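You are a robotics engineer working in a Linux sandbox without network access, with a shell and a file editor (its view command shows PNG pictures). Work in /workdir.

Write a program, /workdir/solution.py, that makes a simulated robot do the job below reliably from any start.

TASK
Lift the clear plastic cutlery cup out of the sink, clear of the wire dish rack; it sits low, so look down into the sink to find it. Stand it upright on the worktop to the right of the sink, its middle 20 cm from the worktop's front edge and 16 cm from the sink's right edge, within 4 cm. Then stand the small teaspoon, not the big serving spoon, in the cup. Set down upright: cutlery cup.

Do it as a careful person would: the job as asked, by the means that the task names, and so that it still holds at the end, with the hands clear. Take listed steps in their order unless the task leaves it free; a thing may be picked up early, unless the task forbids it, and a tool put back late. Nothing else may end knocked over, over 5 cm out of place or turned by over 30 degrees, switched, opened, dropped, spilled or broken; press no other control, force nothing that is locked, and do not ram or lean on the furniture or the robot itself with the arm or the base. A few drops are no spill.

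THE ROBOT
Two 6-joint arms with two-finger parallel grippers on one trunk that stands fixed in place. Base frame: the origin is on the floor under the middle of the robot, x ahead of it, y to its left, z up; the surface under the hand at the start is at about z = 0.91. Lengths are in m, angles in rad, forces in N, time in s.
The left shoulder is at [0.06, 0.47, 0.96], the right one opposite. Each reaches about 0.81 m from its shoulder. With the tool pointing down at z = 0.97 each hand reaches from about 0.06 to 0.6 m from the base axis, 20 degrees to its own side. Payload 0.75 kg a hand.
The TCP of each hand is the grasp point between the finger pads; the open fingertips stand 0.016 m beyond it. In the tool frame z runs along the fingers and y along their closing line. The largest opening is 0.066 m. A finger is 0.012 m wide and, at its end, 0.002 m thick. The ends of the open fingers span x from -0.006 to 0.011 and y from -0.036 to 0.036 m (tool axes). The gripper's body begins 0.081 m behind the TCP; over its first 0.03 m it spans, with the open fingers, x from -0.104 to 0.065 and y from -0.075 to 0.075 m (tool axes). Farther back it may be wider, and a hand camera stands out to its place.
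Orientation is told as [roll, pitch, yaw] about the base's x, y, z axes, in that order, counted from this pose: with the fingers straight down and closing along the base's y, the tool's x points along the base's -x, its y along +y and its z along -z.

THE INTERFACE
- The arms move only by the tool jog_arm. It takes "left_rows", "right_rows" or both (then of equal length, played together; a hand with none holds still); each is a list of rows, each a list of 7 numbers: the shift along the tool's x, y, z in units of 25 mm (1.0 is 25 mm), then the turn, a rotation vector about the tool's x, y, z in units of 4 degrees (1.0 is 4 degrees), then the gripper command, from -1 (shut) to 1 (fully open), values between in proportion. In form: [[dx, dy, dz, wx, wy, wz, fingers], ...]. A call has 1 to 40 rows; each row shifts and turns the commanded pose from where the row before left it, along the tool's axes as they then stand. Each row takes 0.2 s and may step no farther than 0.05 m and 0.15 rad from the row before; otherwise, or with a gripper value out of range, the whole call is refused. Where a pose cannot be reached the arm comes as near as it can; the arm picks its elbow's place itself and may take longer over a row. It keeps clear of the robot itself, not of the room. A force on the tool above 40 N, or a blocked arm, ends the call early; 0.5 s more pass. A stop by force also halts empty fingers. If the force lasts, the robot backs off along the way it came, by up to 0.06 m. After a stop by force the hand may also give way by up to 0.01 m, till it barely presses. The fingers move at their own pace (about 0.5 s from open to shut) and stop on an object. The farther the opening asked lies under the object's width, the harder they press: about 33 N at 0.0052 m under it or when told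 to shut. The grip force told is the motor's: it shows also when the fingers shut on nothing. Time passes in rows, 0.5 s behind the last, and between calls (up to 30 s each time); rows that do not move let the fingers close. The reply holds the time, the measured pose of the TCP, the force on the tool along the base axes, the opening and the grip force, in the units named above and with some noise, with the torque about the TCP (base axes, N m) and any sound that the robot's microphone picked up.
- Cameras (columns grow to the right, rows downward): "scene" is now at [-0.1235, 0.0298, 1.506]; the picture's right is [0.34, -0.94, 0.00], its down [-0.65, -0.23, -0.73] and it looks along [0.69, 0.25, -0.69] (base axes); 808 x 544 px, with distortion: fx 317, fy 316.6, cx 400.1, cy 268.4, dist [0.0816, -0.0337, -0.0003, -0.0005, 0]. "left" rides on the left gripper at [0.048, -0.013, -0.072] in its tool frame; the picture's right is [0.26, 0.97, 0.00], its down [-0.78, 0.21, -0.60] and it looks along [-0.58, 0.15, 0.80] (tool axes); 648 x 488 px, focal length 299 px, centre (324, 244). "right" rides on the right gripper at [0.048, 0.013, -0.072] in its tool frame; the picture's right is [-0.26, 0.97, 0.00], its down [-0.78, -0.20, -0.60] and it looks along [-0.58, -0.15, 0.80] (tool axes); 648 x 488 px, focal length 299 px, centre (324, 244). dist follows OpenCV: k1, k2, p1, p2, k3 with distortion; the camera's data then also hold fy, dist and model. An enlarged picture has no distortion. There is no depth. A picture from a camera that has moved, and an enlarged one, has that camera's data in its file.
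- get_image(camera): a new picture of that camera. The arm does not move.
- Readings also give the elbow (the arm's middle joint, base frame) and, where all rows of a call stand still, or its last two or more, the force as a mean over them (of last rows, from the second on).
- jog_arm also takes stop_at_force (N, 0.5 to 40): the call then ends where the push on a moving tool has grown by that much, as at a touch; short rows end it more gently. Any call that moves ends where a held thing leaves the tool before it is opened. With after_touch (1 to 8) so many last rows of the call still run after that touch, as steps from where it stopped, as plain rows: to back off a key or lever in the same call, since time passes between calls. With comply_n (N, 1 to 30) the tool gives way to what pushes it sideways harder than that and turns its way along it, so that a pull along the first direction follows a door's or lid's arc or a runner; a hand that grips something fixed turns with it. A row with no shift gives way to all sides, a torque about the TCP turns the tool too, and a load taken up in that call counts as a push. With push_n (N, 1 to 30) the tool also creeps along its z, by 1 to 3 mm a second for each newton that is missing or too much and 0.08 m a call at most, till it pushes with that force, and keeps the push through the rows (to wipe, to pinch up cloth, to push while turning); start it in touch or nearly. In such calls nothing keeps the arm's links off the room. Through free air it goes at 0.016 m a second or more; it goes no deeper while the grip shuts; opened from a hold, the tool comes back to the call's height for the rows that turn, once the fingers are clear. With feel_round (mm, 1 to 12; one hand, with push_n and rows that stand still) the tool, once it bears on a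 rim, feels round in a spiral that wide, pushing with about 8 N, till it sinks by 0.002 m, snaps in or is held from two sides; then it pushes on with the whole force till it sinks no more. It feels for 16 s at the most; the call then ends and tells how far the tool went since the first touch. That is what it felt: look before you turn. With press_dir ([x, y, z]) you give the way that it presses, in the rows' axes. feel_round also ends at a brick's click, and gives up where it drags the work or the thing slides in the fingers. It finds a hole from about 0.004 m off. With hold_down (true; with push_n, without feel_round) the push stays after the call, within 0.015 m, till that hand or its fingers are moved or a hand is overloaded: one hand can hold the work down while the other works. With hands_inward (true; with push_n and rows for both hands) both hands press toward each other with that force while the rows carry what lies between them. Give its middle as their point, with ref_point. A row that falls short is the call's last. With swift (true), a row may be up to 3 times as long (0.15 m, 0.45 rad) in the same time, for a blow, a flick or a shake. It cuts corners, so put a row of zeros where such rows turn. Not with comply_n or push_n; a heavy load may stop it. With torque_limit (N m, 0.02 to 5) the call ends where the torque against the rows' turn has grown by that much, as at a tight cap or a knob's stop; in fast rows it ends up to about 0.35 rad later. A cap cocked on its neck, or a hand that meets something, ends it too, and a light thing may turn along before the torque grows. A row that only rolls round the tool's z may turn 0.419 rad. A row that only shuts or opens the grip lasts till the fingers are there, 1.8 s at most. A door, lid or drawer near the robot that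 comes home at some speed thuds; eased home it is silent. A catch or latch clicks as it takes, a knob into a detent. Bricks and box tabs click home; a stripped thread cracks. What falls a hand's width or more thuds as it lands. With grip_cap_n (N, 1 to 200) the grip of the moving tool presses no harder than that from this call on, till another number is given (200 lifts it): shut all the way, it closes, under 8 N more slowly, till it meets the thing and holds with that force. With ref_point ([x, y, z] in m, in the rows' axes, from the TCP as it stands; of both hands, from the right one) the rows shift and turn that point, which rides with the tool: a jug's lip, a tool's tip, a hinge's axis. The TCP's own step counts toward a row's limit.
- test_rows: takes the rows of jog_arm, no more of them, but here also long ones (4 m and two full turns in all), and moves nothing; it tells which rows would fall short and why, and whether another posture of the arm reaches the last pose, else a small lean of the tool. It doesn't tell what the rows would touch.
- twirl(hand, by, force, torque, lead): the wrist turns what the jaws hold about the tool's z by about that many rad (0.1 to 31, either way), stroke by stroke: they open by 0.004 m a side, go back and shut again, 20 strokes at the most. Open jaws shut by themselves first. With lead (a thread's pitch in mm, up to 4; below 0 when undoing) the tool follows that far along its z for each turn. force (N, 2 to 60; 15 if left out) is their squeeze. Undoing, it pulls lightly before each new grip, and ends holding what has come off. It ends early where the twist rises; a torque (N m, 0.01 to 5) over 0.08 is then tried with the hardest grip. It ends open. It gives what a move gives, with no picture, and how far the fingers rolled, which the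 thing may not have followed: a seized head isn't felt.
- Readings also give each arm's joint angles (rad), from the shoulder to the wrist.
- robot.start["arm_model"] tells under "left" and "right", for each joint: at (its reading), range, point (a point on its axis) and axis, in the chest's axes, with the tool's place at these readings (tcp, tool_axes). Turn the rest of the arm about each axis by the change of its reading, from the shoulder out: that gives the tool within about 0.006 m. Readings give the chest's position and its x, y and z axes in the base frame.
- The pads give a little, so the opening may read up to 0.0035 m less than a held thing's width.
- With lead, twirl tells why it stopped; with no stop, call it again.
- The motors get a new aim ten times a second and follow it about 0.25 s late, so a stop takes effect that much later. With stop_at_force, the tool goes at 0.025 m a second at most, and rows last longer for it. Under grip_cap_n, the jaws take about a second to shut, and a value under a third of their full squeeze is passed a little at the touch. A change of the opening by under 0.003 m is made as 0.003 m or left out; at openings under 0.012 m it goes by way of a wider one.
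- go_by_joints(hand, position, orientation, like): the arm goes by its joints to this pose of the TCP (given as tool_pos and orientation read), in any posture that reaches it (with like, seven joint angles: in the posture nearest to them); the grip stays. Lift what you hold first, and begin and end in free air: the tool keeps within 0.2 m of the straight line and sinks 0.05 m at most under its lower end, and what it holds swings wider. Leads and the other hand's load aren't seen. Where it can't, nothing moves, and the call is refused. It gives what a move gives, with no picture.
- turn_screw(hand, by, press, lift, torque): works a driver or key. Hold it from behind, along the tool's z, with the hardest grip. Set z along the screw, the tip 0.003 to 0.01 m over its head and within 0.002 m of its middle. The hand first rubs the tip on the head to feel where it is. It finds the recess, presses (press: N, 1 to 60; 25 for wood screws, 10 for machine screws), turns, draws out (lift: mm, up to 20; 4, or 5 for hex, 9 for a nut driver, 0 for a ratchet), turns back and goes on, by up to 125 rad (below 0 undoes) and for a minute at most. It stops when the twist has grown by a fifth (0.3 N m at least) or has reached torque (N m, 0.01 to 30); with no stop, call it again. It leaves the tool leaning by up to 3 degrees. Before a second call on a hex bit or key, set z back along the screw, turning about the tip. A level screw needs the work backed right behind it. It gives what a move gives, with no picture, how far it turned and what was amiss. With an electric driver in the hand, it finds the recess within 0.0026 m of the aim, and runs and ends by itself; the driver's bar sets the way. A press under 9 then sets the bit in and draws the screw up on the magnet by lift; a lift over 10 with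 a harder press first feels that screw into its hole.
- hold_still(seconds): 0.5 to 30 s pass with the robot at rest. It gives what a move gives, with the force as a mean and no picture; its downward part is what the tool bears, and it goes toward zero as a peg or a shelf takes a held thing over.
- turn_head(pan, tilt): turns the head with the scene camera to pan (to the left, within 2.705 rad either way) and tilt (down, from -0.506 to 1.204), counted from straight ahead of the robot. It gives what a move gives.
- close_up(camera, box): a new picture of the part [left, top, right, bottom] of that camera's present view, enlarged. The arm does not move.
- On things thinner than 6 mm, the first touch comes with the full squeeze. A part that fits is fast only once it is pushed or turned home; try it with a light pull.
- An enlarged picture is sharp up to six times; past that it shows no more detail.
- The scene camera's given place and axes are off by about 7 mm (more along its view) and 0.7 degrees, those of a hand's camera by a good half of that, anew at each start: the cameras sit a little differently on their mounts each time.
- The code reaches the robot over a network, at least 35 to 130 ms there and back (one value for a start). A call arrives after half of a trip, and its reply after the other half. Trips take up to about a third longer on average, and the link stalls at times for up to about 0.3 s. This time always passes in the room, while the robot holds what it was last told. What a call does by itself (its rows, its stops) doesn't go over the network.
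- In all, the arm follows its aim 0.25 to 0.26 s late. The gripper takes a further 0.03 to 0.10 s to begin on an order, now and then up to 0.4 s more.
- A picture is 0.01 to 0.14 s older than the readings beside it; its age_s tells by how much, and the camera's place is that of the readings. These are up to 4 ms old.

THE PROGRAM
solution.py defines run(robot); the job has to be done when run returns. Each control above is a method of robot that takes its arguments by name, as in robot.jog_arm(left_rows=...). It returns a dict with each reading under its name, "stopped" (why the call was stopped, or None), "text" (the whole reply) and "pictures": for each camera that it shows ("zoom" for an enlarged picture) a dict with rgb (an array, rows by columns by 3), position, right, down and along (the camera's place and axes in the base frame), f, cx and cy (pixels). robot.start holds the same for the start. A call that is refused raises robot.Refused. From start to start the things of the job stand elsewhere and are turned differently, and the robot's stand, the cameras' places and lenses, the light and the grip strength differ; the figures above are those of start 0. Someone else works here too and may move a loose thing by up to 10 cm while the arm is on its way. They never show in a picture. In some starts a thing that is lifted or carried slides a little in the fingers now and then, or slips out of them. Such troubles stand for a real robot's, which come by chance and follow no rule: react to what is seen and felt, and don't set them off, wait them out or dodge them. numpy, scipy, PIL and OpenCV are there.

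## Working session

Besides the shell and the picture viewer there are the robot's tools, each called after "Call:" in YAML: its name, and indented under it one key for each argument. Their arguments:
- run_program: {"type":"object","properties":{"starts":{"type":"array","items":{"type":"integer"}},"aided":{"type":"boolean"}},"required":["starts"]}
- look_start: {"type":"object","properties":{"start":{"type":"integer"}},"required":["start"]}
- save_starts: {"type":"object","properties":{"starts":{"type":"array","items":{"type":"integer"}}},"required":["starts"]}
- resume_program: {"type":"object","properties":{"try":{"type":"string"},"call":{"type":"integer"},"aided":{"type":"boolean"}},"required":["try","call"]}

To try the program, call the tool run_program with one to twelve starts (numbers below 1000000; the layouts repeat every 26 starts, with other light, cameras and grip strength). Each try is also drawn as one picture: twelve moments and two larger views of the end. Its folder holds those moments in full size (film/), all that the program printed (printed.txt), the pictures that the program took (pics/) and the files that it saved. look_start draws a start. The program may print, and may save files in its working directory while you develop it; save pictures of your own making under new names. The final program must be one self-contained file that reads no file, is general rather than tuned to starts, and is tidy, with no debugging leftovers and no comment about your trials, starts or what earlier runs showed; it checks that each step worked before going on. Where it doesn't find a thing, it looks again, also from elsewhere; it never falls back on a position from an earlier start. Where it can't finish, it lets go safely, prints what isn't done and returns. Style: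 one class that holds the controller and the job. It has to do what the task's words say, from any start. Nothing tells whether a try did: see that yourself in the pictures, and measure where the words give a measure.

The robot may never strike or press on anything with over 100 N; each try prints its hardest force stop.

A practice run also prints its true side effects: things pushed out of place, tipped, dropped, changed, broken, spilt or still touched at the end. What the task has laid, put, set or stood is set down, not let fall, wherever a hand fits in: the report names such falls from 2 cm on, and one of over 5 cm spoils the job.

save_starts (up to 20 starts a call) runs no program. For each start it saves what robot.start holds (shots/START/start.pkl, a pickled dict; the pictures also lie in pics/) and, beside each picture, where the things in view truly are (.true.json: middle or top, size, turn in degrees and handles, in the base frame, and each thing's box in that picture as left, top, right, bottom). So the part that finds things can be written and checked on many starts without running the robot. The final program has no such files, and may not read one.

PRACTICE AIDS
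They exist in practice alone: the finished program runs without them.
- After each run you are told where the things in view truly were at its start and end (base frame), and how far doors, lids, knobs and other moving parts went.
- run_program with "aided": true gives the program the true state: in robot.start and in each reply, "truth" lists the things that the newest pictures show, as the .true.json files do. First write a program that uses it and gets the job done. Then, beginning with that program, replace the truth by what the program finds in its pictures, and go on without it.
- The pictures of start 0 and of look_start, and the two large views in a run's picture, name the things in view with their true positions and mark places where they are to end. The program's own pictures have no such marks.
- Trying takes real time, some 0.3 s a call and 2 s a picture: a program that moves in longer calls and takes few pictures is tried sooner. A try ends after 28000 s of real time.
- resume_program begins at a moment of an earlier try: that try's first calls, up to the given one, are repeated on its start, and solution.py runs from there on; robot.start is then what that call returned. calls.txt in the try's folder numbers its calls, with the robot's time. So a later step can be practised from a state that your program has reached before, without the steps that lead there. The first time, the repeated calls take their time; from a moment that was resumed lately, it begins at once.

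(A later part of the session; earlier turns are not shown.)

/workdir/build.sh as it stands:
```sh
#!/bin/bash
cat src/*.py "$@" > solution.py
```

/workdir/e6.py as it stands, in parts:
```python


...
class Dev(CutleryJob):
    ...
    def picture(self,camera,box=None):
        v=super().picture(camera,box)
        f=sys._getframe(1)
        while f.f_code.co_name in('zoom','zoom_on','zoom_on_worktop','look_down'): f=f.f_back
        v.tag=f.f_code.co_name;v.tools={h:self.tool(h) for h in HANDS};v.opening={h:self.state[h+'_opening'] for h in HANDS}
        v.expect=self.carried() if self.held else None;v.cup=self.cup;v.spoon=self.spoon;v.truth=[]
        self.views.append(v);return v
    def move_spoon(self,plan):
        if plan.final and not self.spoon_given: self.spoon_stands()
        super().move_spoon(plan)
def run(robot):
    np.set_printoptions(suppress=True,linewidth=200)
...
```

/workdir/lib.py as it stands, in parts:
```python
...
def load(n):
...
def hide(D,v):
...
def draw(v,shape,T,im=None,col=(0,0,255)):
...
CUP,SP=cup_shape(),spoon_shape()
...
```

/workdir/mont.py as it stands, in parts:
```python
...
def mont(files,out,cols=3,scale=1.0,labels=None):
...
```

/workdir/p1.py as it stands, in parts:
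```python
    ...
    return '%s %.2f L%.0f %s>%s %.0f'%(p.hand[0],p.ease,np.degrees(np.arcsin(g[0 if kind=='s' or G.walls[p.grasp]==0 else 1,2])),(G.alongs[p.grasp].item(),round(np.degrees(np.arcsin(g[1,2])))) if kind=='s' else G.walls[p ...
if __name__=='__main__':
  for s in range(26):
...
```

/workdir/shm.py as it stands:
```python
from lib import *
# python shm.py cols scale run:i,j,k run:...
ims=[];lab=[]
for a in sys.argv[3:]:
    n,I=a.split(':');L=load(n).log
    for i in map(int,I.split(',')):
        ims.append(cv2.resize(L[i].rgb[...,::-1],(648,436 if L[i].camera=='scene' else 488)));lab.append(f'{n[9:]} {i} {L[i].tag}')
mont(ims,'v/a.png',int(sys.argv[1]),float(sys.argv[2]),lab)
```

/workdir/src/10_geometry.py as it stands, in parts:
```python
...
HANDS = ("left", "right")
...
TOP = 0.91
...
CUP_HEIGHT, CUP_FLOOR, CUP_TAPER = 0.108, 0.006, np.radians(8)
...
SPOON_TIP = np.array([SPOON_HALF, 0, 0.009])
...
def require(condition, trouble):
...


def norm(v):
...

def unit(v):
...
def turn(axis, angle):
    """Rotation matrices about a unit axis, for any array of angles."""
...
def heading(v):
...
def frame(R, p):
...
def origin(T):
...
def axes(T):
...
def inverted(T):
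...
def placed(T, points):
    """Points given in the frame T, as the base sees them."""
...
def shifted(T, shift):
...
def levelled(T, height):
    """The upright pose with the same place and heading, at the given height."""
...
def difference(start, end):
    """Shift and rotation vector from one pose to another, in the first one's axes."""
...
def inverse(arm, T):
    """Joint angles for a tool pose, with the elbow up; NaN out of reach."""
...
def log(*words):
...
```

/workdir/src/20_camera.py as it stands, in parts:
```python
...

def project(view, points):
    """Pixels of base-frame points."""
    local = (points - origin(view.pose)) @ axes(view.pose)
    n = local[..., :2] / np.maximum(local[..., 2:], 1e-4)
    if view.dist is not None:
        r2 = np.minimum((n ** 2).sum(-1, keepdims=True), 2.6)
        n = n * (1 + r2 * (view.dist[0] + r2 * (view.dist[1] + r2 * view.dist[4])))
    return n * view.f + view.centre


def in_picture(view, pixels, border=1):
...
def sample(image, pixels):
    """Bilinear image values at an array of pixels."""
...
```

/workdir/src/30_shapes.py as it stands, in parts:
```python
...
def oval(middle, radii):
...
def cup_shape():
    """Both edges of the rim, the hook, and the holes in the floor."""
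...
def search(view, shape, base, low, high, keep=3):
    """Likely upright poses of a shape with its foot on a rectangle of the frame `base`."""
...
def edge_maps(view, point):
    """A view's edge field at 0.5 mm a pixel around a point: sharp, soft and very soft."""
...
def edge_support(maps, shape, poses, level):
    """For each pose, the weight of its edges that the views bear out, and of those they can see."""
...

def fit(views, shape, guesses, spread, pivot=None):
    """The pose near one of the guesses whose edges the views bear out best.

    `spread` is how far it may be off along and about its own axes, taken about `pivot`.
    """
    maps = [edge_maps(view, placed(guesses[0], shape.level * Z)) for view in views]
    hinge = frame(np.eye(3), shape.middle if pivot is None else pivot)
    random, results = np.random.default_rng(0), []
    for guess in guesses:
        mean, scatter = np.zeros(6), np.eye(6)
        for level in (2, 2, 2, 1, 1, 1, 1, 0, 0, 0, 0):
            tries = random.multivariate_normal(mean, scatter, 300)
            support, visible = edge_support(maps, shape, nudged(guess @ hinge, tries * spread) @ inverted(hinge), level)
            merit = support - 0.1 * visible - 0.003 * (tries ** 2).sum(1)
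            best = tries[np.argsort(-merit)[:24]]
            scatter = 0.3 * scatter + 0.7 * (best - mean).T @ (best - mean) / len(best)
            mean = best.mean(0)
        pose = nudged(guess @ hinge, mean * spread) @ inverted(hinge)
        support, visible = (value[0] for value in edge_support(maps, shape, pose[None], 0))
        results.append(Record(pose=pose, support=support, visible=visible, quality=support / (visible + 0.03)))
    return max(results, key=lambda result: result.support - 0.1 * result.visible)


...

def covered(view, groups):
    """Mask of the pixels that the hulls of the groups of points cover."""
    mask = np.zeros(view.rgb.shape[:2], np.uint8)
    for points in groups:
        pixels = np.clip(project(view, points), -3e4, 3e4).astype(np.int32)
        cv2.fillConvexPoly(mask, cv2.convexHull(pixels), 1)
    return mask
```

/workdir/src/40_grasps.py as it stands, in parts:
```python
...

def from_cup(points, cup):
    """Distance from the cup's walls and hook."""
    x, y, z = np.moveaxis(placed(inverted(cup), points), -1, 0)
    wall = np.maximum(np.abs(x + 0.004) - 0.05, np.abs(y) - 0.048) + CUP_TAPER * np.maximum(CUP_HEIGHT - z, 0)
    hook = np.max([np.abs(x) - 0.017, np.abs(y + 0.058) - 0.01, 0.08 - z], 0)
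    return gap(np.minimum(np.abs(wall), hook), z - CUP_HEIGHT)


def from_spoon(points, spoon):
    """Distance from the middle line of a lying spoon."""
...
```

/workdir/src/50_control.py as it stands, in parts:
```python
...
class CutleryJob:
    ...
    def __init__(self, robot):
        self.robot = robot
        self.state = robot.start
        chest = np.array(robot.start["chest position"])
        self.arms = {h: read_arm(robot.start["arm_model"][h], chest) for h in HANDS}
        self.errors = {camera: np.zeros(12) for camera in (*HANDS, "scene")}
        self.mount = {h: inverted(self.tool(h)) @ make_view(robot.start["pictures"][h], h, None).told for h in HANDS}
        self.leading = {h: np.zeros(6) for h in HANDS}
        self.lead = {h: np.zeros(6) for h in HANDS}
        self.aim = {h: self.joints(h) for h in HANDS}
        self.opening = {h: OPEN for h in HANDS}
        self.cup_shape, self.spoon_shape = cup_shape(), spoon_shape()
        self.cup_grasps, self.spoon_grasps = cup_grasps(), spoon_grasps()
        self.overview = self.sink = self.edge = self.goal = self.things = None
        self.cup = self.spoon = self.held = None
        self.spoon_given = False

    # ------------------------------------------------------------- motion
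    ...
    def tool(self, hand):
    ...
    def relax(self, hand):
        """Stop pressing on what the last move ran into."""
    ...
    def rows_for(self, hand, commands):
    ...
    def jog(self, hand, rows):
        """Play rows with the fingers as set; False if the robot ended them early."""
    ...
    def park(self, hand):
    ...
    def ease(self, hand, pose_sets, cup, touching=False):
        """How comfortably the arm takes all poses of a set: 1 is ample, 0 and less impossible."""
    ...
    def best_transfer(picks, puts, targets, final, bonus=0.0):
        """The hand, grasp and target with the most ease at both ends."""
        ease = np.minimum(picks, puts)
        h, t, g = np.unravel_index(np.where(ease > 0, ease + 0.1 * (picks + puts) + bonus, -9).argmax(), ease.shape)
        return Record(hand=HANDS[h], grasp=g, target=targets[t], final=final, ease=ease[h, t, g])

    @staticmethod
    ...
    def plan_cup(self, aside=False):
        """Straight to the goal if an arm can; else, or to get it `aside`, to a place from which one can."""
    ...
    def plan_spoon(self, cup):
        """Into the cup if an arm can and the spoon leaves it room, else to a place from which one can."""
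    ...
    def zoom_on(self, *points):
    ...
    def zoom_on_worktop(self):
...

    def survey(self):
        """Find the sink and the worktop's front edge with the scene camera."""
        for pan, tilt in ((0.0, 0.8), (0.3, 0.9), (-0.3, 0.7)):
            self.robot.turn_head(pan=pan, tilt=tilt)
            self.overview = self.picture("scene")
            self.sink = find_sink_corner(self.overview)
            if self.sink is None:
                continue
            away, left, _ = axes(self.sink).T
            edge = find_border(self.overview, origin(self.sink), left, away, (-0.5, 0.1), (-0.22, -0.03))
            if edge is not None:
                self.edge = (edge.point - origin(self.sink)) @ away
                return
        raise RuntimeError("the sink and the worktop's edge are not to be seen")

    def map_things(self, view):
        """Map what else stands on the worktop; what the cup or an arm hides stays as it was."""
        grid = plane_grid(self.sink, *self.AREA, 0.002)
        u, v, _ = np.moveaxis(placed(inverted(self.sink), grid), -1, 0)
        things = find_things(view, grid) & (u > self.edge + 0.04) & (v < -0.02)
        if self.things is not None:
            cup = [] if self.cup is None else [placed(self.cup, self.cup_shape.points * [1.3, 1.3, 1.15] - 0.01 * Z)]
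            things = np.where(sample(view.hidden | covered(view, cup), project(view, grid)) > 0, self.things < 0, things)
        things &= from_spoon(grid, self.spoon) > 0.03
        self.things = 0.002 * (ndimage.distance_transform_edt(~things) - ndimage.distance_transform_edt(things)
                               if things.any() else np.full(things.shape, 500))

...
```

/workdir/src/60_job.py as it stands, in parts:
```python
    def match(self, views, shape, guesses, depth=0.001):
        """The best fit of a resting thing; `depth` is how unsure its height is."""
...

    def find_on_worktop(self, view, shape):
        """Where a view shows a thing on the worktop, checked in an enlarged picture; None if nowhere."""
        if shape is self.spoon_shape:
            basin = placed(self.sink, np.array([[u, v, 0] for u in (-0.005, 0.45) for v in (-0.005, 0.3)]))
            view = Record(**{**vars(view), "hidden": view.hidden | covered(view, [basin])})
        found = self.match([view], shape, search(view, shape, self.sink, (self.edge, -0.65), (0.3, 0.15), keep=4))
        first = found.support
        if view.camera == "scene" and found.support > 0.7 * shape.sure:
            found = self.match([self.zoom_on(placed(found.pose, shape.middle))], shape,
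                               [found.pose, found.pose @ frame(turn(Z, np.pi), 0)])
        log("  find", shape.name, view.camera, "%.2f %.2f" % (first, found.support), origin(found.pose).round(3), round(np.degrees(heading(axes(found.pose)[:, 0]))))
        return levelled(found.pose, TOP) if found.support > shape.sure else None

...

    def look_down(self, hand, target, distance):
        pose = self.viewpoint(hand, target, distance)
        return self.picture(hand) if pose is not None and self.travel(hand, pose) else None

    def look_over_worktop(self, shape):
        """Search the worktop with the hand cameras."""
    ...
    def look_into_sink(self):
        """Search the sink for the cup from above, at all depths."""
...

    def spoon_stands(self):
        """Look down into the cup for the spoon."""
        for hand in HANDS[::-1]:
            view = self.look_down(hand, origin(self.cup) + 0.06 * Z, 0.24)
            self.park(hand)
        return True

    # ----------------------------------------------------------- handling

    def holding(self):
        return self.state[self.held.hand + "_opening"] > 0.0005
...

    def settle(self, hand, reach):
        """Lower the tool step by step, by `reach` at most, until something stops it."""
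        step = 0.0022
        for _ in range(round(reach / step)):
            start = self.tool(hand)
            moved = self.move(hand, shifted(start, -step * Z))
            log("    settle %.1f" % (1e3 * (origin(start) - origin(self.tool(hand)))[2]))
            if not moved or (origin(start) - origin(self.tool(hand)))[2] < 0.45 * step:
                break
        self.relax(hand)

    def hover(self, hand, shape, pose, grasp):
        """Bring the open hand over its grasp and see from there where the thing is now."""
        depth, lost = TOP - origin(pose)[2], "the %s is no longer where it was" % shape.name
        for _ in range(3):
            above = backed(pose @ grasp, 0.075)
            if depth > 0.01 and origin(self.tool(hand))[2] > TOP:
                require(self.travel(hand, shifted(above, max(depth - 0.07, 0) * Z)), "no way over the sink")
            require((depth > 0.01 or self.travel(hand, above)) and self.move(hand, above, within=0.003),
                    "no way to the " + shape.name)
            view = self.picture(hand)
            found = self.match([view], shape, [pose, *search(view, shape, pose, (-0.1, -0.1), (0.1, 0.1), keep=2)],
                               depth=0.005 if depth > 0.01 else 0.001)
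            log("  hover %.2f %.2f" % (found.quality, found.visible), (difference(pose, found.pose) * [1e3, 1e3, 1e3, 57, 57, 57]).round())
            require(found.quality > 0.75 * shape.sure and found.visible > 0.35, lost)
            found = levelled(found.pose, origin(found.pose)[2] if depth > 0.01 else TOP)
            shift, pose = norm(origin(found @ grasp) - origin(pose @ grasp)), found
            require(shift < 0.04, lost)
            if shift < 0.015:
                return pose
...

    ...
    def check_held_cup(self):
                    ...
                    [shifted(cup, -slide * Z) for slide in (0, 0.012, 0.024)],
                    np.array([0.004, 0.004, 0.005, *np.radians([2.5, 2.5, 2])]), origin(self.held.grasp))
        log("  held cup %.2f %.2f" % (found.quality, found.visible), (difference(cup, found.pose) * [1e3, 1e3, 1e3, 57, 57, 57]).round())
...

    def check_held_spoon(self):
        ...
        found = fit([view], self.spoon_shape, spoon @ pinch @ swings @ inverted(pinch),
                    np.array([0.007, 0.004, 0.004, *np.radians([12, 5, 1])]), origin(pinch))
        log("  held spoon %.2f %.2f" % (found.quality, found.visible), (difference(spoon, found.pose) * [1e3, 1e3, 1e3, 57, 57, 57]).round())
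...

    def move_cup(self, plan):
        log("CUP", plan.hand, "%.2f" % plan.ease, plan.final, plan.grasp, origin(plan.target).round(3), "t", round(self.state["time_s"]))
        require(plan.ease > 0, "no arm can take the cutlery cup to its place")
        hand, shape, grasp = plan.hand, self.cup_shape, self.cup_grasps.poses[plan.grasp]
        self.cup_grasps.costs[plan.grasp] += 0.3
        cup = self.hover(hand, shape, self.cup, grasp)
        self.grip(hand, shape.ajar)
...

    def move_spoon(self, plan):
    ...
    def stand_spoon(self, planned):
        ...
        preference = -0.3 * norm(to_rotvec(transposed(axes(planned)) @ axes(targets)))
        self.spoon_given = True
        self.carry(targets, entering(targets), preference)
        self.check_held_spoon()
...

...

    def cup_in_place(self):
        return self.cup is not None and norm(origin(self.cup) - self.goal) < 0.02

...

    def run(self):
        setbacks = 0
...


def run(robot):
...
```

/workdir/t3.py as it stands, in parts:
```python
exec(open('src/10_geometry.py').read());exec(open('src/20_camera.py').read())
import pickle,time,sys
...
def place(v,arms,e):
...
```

View /workdir/v/a.png

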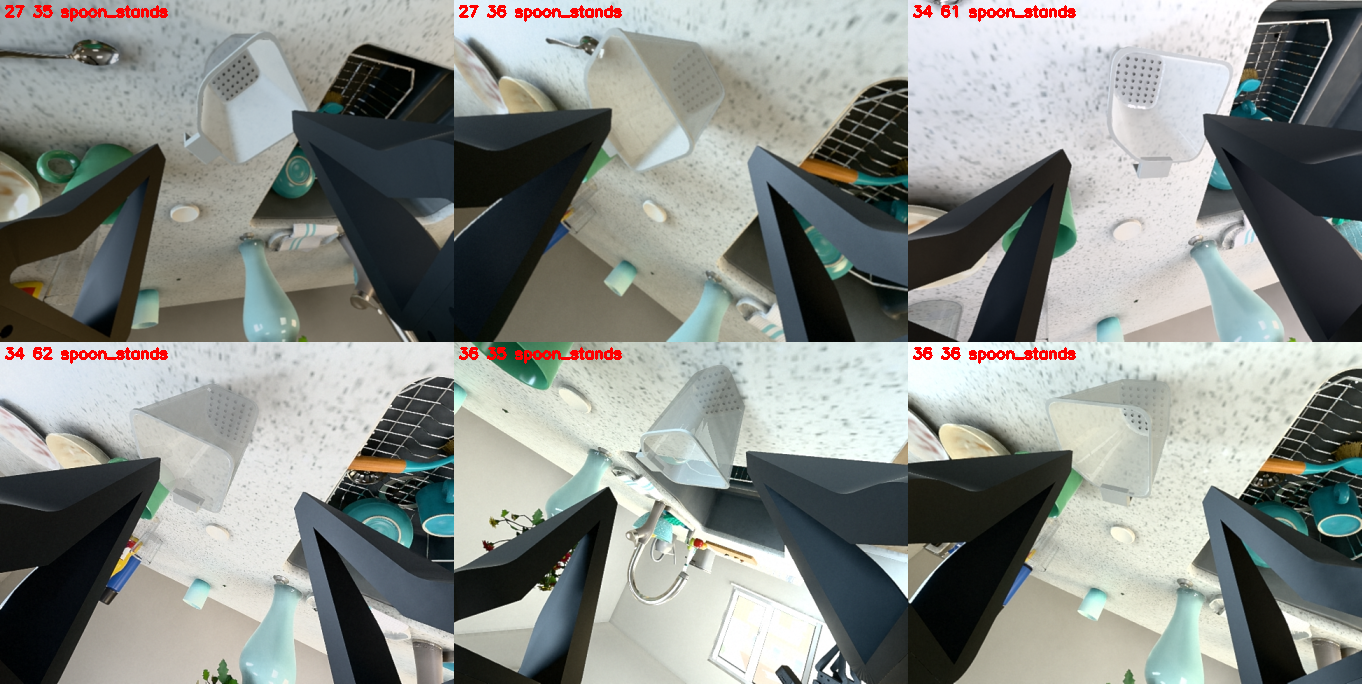

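```bash
cd /workdir && python - <<'E'
from lib import *
for n in ('009_start27','009_start34','009_start36'):
    D=load(n);print(n,' '.join(f'{i}:{v.tag[:12]}' for i,v in enumerate(D.log) if i>30 and i<75))
E
```

```text
009_start27 31:check_held_c 32:look 33:find_on_work 34:find_on_work 35:spoon_stands 36:spoon_stands 37:hover 38:check_held_s 39:look 40:find_on_work 41:find_on_work 42:hover 43:look 44:find_on_work 45:find_on_work 46:hover 47:look 48:find_on_work 49:find_on_work 50:hover 51:look 52:find_on_work 53:find_on_work 54:hover 55:hover 56:hover 57:look 58:find_on_work 59:find_on_work 60:hover 61:hover 62:look 63:find_on_work 64:find_on_work 65:hover 66:hover 67:look 68:find_on_work 69:find_on_work 70:hover 71:look 72:find_on_work 73:find_on_work 74:hover
009_start34 31:look_into_si 32:look_into_si 33:look_into_si 34:look_into_si 35:look_over_wo 36:hover 37:check_held_c 38:check_held_c 39:check_held_c 40:check_held_c 41:look 42:find_on_work 43:find_on_work 44:look_into_si 45:look_into_si 46:look_into_si 47:look_into_si 48:look_over_wo 49:hover 50:look 51:find_on_work 52:find_on_work 53:hover 54:check_held_c 55:check_held_c 56:check_held_c 57:check_held_c 58:look 59:find_on_work 60:find_on_work 61:spoon_stands 62:spoon_stands 63:hover 64:check_held_s 65:look 66:find_on_work 67:find_on_work 68:hover 69:check_held_c 70:check_held_c 71:check_held_c 72:check_held_c 73:look 74:find_on_work
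009_start36 31:check_held_c 32:look 33:find_on_work 34:find_on_work 35:spoon_stands 36:spoon_stands 37:hover 38:check_held_s 39:look 40:find_on_work 41:find_on_work 42:hover 43:look 44:find_on_work 45:find_on_work 46:hover 47:look 48:find_on_work 49:find_on_work 50:hover 51:check_held_c 52:check_held_c 53:check_held_c 54:check_held_c 55:look 56:find_on_work 57:find_on_work 58:hover 59:check_held_c 60:check_held_c 61:check_held_c 62:check_held_c 63:look 64:find_on_work 65:find_on_work 66:hover 67:check_held_c 68:check_held_c 69:check_held_c 70:check_held_c 71:look 72:find_on_work 73:find_on_work 74:hover
```

```bash
cd /workdir && python shm.py 3 0.7 009_start27:33,40,38 009_start34:59,66,64 009_start36:33,40,38
```

```text
(no output)
```

View /workdir/v/a.png

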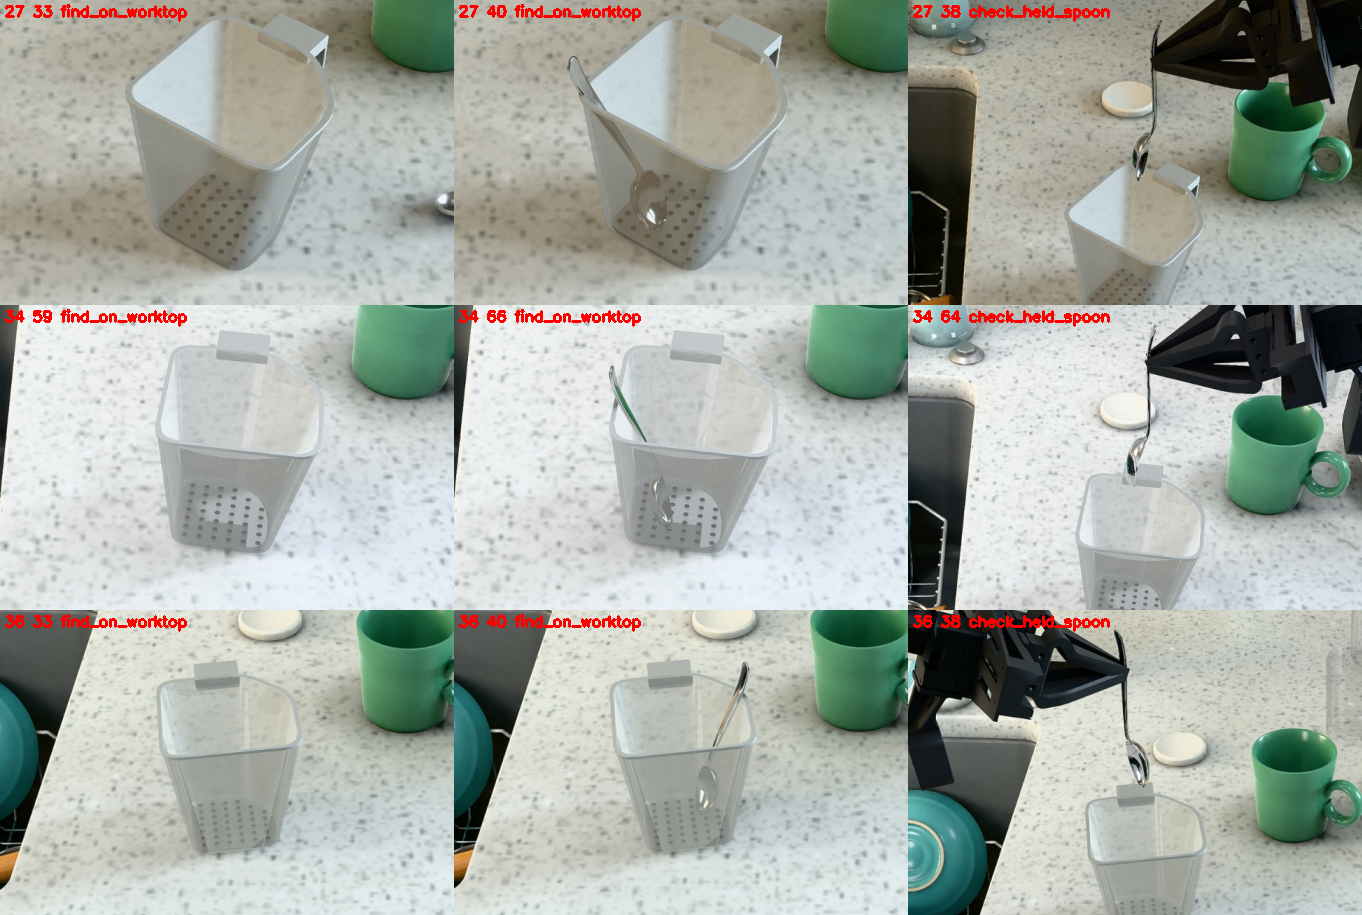

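```bash
cd /workdir && cat > t14.py <<'E'
from lib import *
r=np.radians
def leaning_in(cup,count=6000):
    rnd=np.random.default_rng(0)
    tips=np.c_[rnd.uniform(-.028,.028,(count,2)),np.full(count,CUP_FLOOR)]
    rim=cup_shape().points[:95]
    d=unit(tips-rim[rnd.integers(len(rim),size=count)]*[.93,.93,1])
    R=turn(Z,heading(d))@turn(Y,np.arccos(d[:,2])-np.pi/2)@turn(X,rnd.uniform(0,2*np.pi,count))
    return cup@frame(R,tips)@frame(np.eye(3),-SPOON_TIP)
def ratio(a,b):
    # b now, a before, resampled
    h,w=b.rgb.shape[:2];u,v=np.meshgrid(np.arange(w),np.arange(h))
    rays=np.stack([(u-b.centre[0])/b.f[0],(v-b.centre[1])/b.f[1],np.ones_like(u,float)],-1)@axes(b.pose).T
    px=project(a,origin(b.pose)+rays);old=sample(a.rgb,px).astype(np.float32)
    R=(b.rgb+20.)/(old+20.);R=R/np.median(R,(0,1));R[~in_picture(a,px)]=1
    return Record(**{**vars(b),'rgb':np.clip(200*R-20,0,255).astype(np.uint8)})
def standing(view,cup):
    P=leaning_in(cup)
    s,vis=edge_support([edge_maps(view,origin(cup)+.06*Z)],SP,P,2)
    return fit([view],SP,P[np.argsort(-s)[:4]],np.array([.002,.002,.002,r(15),r(2),r(2)]))
if __name__=='__main__':
  ims=[]
  for n,prs in (('009_start27',[(33,40),(40,44),(44,33)]),('009_start34',[(59,66),(66,59),(51,59)]),('009_start36',[(33,40),(40,44),(40,33)])):
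    D=load(n)
    for i,j in prs:
        a,b=hide(D,D.log[i]),hide(D,D.log[j])
        c=levelled(fit([b],CUP,search(b,CUP,D.sink,(-.1,-.3),(.2,0)),np.array([.005,.005,.001,r(1),r(1),r(3)])).pose,TOP)
        t0=time.time();v=ratio(a,b);f=standing(v,c);g=standing(b,c)
        print(n,i,j,'%.2f raw %.2f'%(f.quality,g.quality),round(time.time()-t0,1));ims.append(draw(v,SP,f.pose))
  mont(ims,'v/a.png',3,.55)
E
python t14.py; python -c "
from lib import *
print(CUP.points[85:100])"
```

```text
009_start27 33 40 0.74 raw 0.75 2.2
009_start27 40 44 0.05 raw 0.75 2.1
009_start27 44 33 0.59 raw 0.49 1.9
009_start34 59 66 0.98 raw 1.05 2.1
009_start34 66 59 0.44 raw 0.51 1.9
009_start34 51 59 0.45 raw 0.51 1.9
009_start36 33 40 0.90 raw 0.83 2.1
009_start36 40 44 0.17 raw 0.83 2.2
009_start36 40 33 0.48 raw 0.48 2.0
[[ 0.016 -0.049  0.108]
 [ 0.02  -0.049  0.108]
 [ 0.024 -0.049  0.108]
 [ 0.028 -0.049  0.108]
 [ 0.032 -0.049  0.108]
 [ 0.036 -0.045  0.108]
 [ 0.04  -0.044  0.108]
 [ 0.042 -0.041  0.108]
 [ 0.044 -0.038  0.108]
 [ 0.044 -0.034  0.108]
 [ 0.044 -0.03   0.108]
 [ 0.044 -0.026  0.108]
 [ 0.044 -0.022  0.108]
 [ 0.044 -0.018  0.108]
 [ 0.044 -0.014  0.108]]
```

View /workdir/v/a.png

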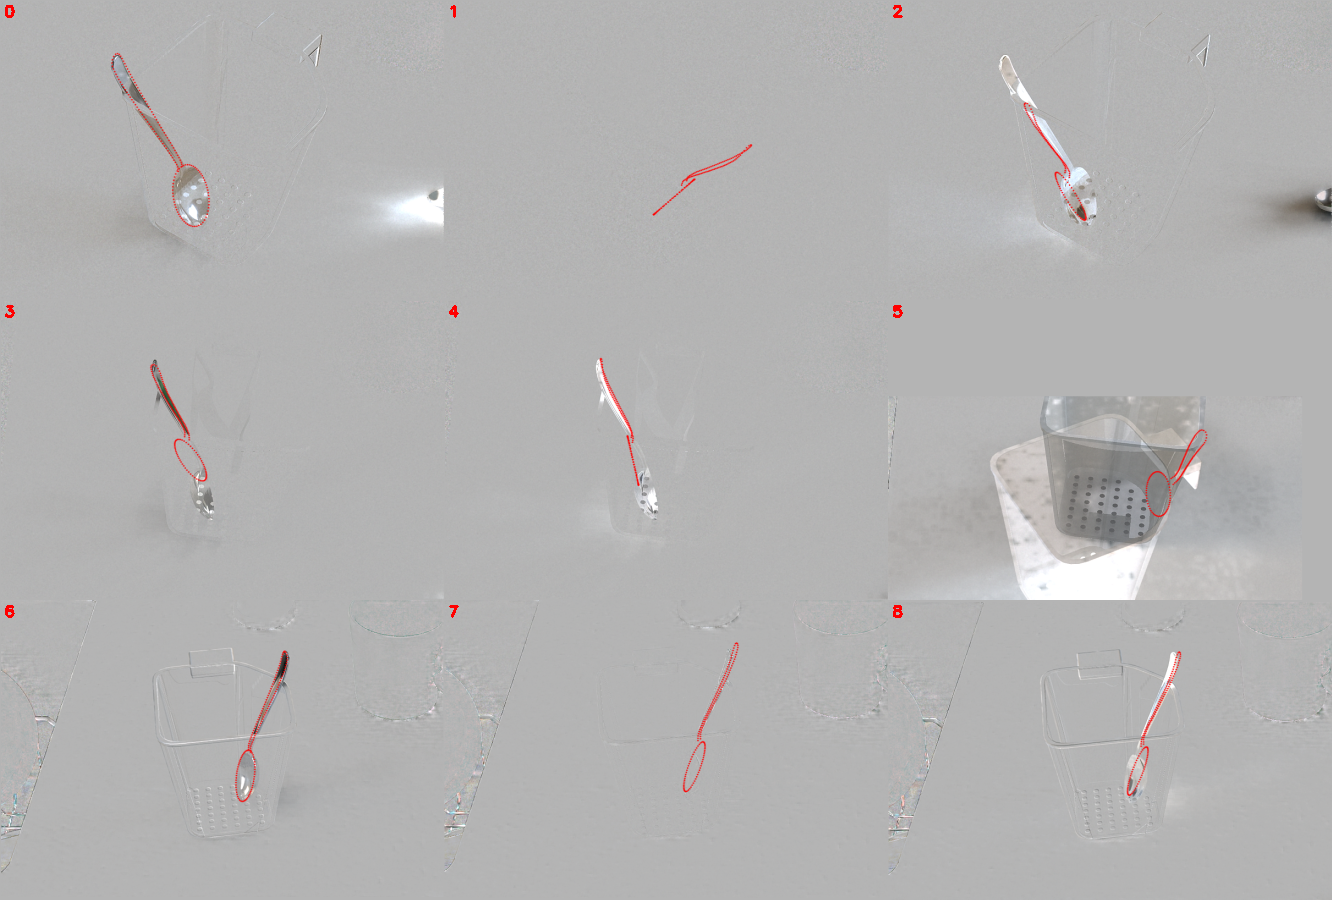

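```bash
cd /workdir && cp -r src old/src2 && python - <<'E'
import re
def sub(f,a,b,n=1):
    s=open(f).read();assert s.count(a)>=1,(f,a);open(f,'w').write(s.replace(a,b) if n==0 else s.replace(a,b,n))
# shapes: hinge as a frame
f='src/30_shapes.py'
sub(f,'def fit(views, shape, guesses, spread, pivot=None):','def fit(views, shape, guesses, spread, hinge=None):')
sub(f,"`spread` is how far it may be off along and about its own axes, taken about `pivot`.","`spread` is how far it may be off along and about the axes of `hinge`, a frame on the shape.")
sub(f,"hinge = frame(np.eye(3), shape.middle if pivot is None else pivot)","hinge = frame(np.eye(3), shape.middle) if hinge is None else hinge")
sub(f,'''def covered(view, groups):''','''def changes(view, earlier):
    """A view that is plain grey except where it differs from an earlier one of the same scene."""
    ratio = (view.rgb + 20.0) / (earlier.rgb + 20.0)
    return altered(view, rgb=np.clip(200 * ratio / np.median(ratio, (0, 1)) - 20, 0, 255).astype(np.uint8))


def covered(view, groups):''')
f='src/20_camera.py'
sub(f,'''def project(view, points):''','''def altered(view, **fields):
    return Record(**{**vars(view), **fields})


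def project(view, points):''')
f='src/40_grasps.py'
sub(f,'''def from_cup(points, cup):''','''def leaning_in(cup, count):
    """Random poses of a spoon that leans from the cup's floor against its rim."""
    random = np.random.default_rng(0)
    tips = np.column_stack([random.uniform(-0.028, 0.028, (count, 2)), np.full(count, CUP_FLOOR)])
    out = turn(Z, random.uniform(0, 2 * np.pi, count))[..., 0]
    down = unit(tips - 0.044 * out / np.maximum(np.abs(out).max(1, keepdims=True), 0.8) - [-0.004, 0, CUP_HEIGHT])
    R = turn(Z, heading(down)) @ turn(Y, -np.arcsin(down[:, 2])) @ turn(X, random.uniform(0, 2 * np.pi, count))
    return cup @ frame(R, tips) @ frame(np.eye(3), -SPOON_TIP)


def around_cup(cup):
    """Points whose hull holds the cup and the handle of a spoon in it."""
    return placed(cup, np.concatenate([oval(0, radius) @ [X, Y] + height * Z
                                       for radius, height in ((0.045, 0), (0.07, CUP_HEIGHT), (0.07, 0.14))]))


def from_cup(points, cup):''')
f='src/50_control.py'
sub(f,'''        self.cup = self.spoon = self.held = None
        self.spoon_given = False
''','''        self.cup = self.spoon = self.held = self.empty_cup = None
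        self.cup_asides = 0
''')
sub(f,'''        ease = np.minimum(picks, puts)
''','''        ease = np.minimum(picks, puts)
        if ease.size == 0:
            return Record(final=final, ease=-1)
''')
sub(f,'''            cup = [] if self.cup is None else [placed(self.cup, self.cup_shape.points * [1.3, 1.3, 1.15] - 0.01 * Z)]
''','''            cup = [] if self.cup is None else [around_cup(self.cup)]
''')
sub(f,'''    def survey(self):''','''    def zoom_on_goal(self):
        return self.zoom_on(self.goal + 0.04 * Z, self.goal + 0.1 * Z)

    def survey(self):''')
f='src/60_job.py'
s=open(f).read()
a=s.index('    def find_on_worktop');b=s.index('    def look_down')
s=s[:a]+'''    def find_on_worktop(self, view, shape, last=None):
        """Where a view shows a thing on the worktop; a little less proof will do near its `last` place."""
        if shape is self.spoon_shape:
            basin = placed(self.sink, np.array([[u, v, 0] for u in (-0.005, 0.45) for v in (-0.005, 0.3)]))
            cup = [] if self.cup is None else [around_cup(self.cup)]
            view = altered(view, hidden=view.hidden | covered(view, [basin, *cup]))
        guesses = [guess for guess in search(view, shape, self.sink, (self.edge, -0.6), (0.28, 0.15), keep=4)
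                   if origin(inverted(self.sink) @ guess)[:2].min() < -0.015] + ([] if last is None else [last])
        if not guesses:
            return None
        found = self.match([view], shape, guesses)
        first = found.support
        if view.camera == "scene" and found.support > 0.7 * shape.sure:
            found = self.match([self.zoom_on(placed(found.pose, shape.middle))], shape,
                               [found.pose, found.pose @ frame(turn(Z, np.pi), 0)])
        log("  find", shape.name, view.camera, "%.2f %.2f" % (first, found.support), origin(found.pose).round(3), round(np.degrees(heading(axes(found.pose)[:, 0]))))
        expected = last is not None and norm(origin(found.pose) - origin(last)) < 0.025
        return levelled(found.pose, TOP) if found.support > (0.8 if expected else 1) * shape.sure else None

    def look(self):
        """With both arms out of the way, see where the cup, the spoon and the other things are."""
        require(all([self.park(hand) for hand in HANDS]), "an arm can't get out of the way")
        view = self.zoom_on_worktop()
        last = self.cup if self.cup is not None and origin(self.cup)[2] > TOP - 0.01 else None
        self.cup = self.find_on_worktop(view, self.cup_shape, last)
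        if self.cup is None and last is not None:
            self.cup = self.look_over_worktop(self.cup_shape)
        self.spoon = self.find_on_worktop(view, self.spoon_shape)
        self.map_things(view)

'''+s[b:]
a=s.index('    def spoon_stands');b=s.index('    # ----------------------------------------------------------- handling')
s=s[:a]+'''    def spoon_stands(self):
        """Whether the cup, compared with its picture when empty, now has the spoon standing in it."""
        view, poses = changes(self.zoom_on_goal(), self.empty_cup), leaning_in(self.cup, 6000)
        support, _ = edge_support([edge_maps(view, self.goal)], self.spoon_shape, poses, 2)
        found = fit([view], self.spoon_shape, poses[np.argsort(-support)[:4]],
                    np.array([0.002, 0.002, 0.002, *np.radians([15, 2, 2])]))
        log("  stands %.2f" % found.support)
        return found.support > 0.5

'''+s[b:]
a=s.index('    def settle');b=s.index('    def hover')
s=s[:a]+'''    def settle(self, hand, reach):
        """Lower the tool step by step, by `reach` at most, until it falls behind because something stops it."""
        start, drops, least = self.tool(hand), np.arange(0, reach, 0.0015), 0
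        path = inverse(self.arms[hand], shifted(start, -drops[:, None] * Z))
        for before, q, drop in zip(path, path[1:], drops[1:]):
            if np.isnan(q).any() or not self.jog(hand, self.rows_for(hand, self.lead[hand] + [before, q])):
                break
            self.aim[hand] = q
            lag = drop - (origin(start) - origin(self.tool(hand)))[2]
            least = min(least, lag)
            log("    settle %.1f" % (1e3 * lag))
            if lag - least > 0.003:
                break
        self.relax(hand)

'''+s[b:]
open(f,'w').write(s)
sub(f,"np.array([0.004, 0.004, 0.005, *np.radians([2.5, 2.5, 2])]), origin(self.held.grasp))","np.array([0.004, 0.0012, 0.005, *np.radians([0.7, 3, 0.7])]), self.held.grasp)")
sub(f,"np.array([0.007, 0.004, 0.004, *np.radians([12, 5, 1])]), origin(pinch))","np.array([0.007, 0.004, 0.004, *np.radians([12, 5, 1])]), pinch)")
sub(f,"        self.spoon_given = True\n","")
s=open(f).read()
a=s.index('    def cup_in_place');b=s.index('    def run(self)')
s=s[:a]+'''    def cup_in_place(self, within=0.02):
        return self.cup is not None and norm(origin(self.cup) - self.goal) < within

    def next_step(self):
        """Look, and do what is due; True when nothing is left to do."""
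        self.look()
        if self.empty_cup is not None and self.cup_in_place(0.032) and self.spoon_stands():
            return True
        if self.spoon is None:
            self.spoon = self.look_over_worktop(self.spoon_shape)
        if self.cup_in_place():
            self.spoon_step()
        else:
            self.cup_step()
        return False

    def cup_step(self):
        """Bring the cup toward its place, once the spoon lies where it can be taken afterwards."""
        plan = None if self.spoon is None else self.plan_spoon(frame(np.eye(3), self.goal))
        if plan is not None and plan.ease > 0 and not plan.final:
            return self.move_spoon(plan)
        if self.cup is None:
            self.cup = self.look_into_sink()
        if self.cup is None:
            self.cup = self.look_over_worktop(self.cup_shape)
        require(self.cup is not None, "the cutlery cup is not to be seen")
        if not self.cup_in_place():
            self.move_cup(self.plan_cup())

    def spoon_step(self):
        """Bring the spoon toward the cup; if the cup is in the way of every grasp, set it aside first."""
        require(self.spoon is not None, "the teaspoon is not to be seen")
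        plan = self.plan_spoon(self.cup)
        if plan.ease <= 0:
            require(self.cup_asides < 2 and from_spoon(origin(self.cup), self.spoon) < 0.2, "no arm can take the teaspoon")
            self.cup_asides += 1
            return self.move_cup(self.plan_cup(aside=True))
        if plan.final:
            self.empty_cup = self.zoom_on_goal()
        self.move_spoon(plan)

'''+s[b:]
open(f,'w').write(s)
sub(f,'''        log("CUP", plan.hand, "%.2f" % plan.ease, plan.final, plan.grasp, origin(plan.target).round(3), "t", round(self.state["time_s"]))
        require(plan.ease > 0, "no arm can take the cutlery cup to its place")
''','''        require(plan.ease > 0, "no arm can take the cutlery cup to its place")
        log("CUP", plan.hand, "%.2f" % plan.ease, plan.final, plan.grasp, origin(plan.target).round(3), "t", round(self.state["time_s"]))
        self.park("right" if plan.hand == "left" else "left")
''')
sub('e6.py','''    def move_spoon(self,plan):
        if plan.final and not self.spoon_given: self.spoon_stands()
        super().move_spoon(plan)
''','')
sub('e6.py',"'zoom_on_worktop','look_down'","'zoom_on_worktop','look_down','zoom_on_goal'")
E
cat > t15.py <<'E'
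from lib import *
r=np.radians
for n in ('009_start27','009_start34','009_start36'):
    D=load(n);I=[i for i,v in enumerate(D.log) if v.tag=='check_held_cup'][:16]
    for i in I[::2]:
        a,b=hide(D,D.log[i]),hide(D,D.log[i+1]);cup=a.expect;g=inverted(cup)@a.tools[a.camera]
        G=[shifted(cup,-s*Z) for s in (0,.012,.024)]
        f=fit([a,b],CUP,G,np.array([.004,.004,.005,*r([2.5,2.5,2])]),frame(np.eye(3),origin(g)))
        h=fit([a,b],CUP,G,np.array([.004,.0012,.005,*r([.7,3,.7])]),g)
        print(n[9:],i,*['%.2f %s'%(k.quality,(difference(cup,k.pose)*[1e3,1e3,1e3,57,57,57]).round()) for k in (f,h)],axes(g)[:,1].round(1))
D=load('009_start27');b=hide(D,D.log[40]);c=b.cup
P=leaning_in(c,5);print(placed(inverted(c),placed(P,np.array([SPOON_TIP,[-.07,0,.004]]))).round(3)[:2])
E
python t15.py
```

```text
27 20 0.51 [ 1. -1. -2. -0. -1. -0.] 0.51 [ 1. -1. -3. -0. -1.  0.] [ 0.   1.  -0.1]
27 22 0.53 [ 1. -1. -1. -1.  1.  0.] 0.52 [ 1. -1. -0. -1.  1.  0.] [-0.   1.  -0.1]
27 28 0.43 [ 1.  2. -2.  0.  0.  0.] 0.43 [ 1.  2. -2.  0.  0. -0.] [-0.   1.  -0.1]
27 30 0.40 [  2. -11.  -4.  -3.   0.  -0.] 0.35 [-0. -1.  0. -0. -0. -0.] [ 0.   1.  -0.1]
34 16 0.50 [ 2. -1. -4. -1.  1.  0.] 0.49 [ 1.  0. -1. -0. -0.  0.] [ 0.   1.  -0.1]
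34 18 0.57 [ 1. -1. -3. -1.  0. -0.] 0.57 [ 1. -0. -3. -1.  0. -0.] [-0.   1.  -0.1]
34 24 0.53 [ 2.  1. -2. -0.  1.  0.] 0.49 [ 3.  1. -2. -0.  0. -0.] [ 0.   1.  -0.1]
34 26 0.47 [-3.  3.  2.  0.  0. -0.] 0.45 [-2.  2.  1.  0.  0. -0.] [ 0.   1.  -0.1]
34 37 0.44 [-2.  3. -1.  0.  1.  0.] 0.39 [ 1.  0. -3. -0.  1.  0.] [ 0.   1.  -0.1]
34 39 0.43 [ 0.  0.  0. -0.  0. -0.] 0.44 [-0.  0.  1.  0. -0. -0.] [ 0.   1.  -0.1]
34 54 0.45 [ 3.  1.  0. -1. -0.  1.] 0.43 [ 3.  1.  0. -1. -1.  0.] [ 0.  -1.   0.1]
34 56 0.54 [ 2.  1. -3. -1.  0.  1.] 0.54 [ 2.  1. -3. -1.  0.  0.] [ 0.  -1.   0.1]
36 20 0.41 [-0.  0.  2.  1.  1.  0.] 0.36 [ 1. -1.  1.  0.  0.  0.] [ 0.   1.  -0.1]
36 22 0.52 [ 4. -3. -8. -3.  0. -1.] 0.42 [ 1. -1. -4. -1.  0. -0.] [ 0.   1.  -0.2]
36 28 0.49 [-7.  0.  2.  1.  3.  1.] 0.44 [-2. -1.  1.  0.  2.  0.] [ 1.  -0.  -0.1]
36 30 0.49 [ 4. -3. -5.  0. -1. -0.] 0.49 [ 4. -3. -5.  0. -1. -0.] [ 1.  -0.  -0.1]
36 51 0.46 [-2. -4. -4.  1.  2.  1.] 0.46 [-2. -4. -4.  1.  1.  1.] [ 1.   0.  -0.1]
36 53 0.38 [  5. -13.  -6.  -3.   2.  -0.] 0.41 [ 1.  2.  5. -1.  0.  0.] [ 1.  -0.  -0.1]
36 59 0.38 [ 6. -9. -7. -1. -1.  0.] 0.36 [ 4. -4. -3. -0. -0. -0.] [ 1.  -0.  -0.1]
36 61 0.44 [-11.  -2.   5.  -1.   3.  -0.] 0.30 [-1. -3.  4. -0. -0.  1.] [ 1.  -0.  -0.2]
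[[[ 0.008 -0.013  0.006]
  [ 0.014 -0.057  0.139]]

 [[-0.026 -0.027  0.006]
  [ 0.049  0.009  0.119]]]
```

```bash
cd /workdir && ./build.sh e6.py && python -c "import ast;ast.parse(open('solution.py').read())" && python -m pyflakes solution.py 2>/dev/null | head
```

```text
(no output)
```

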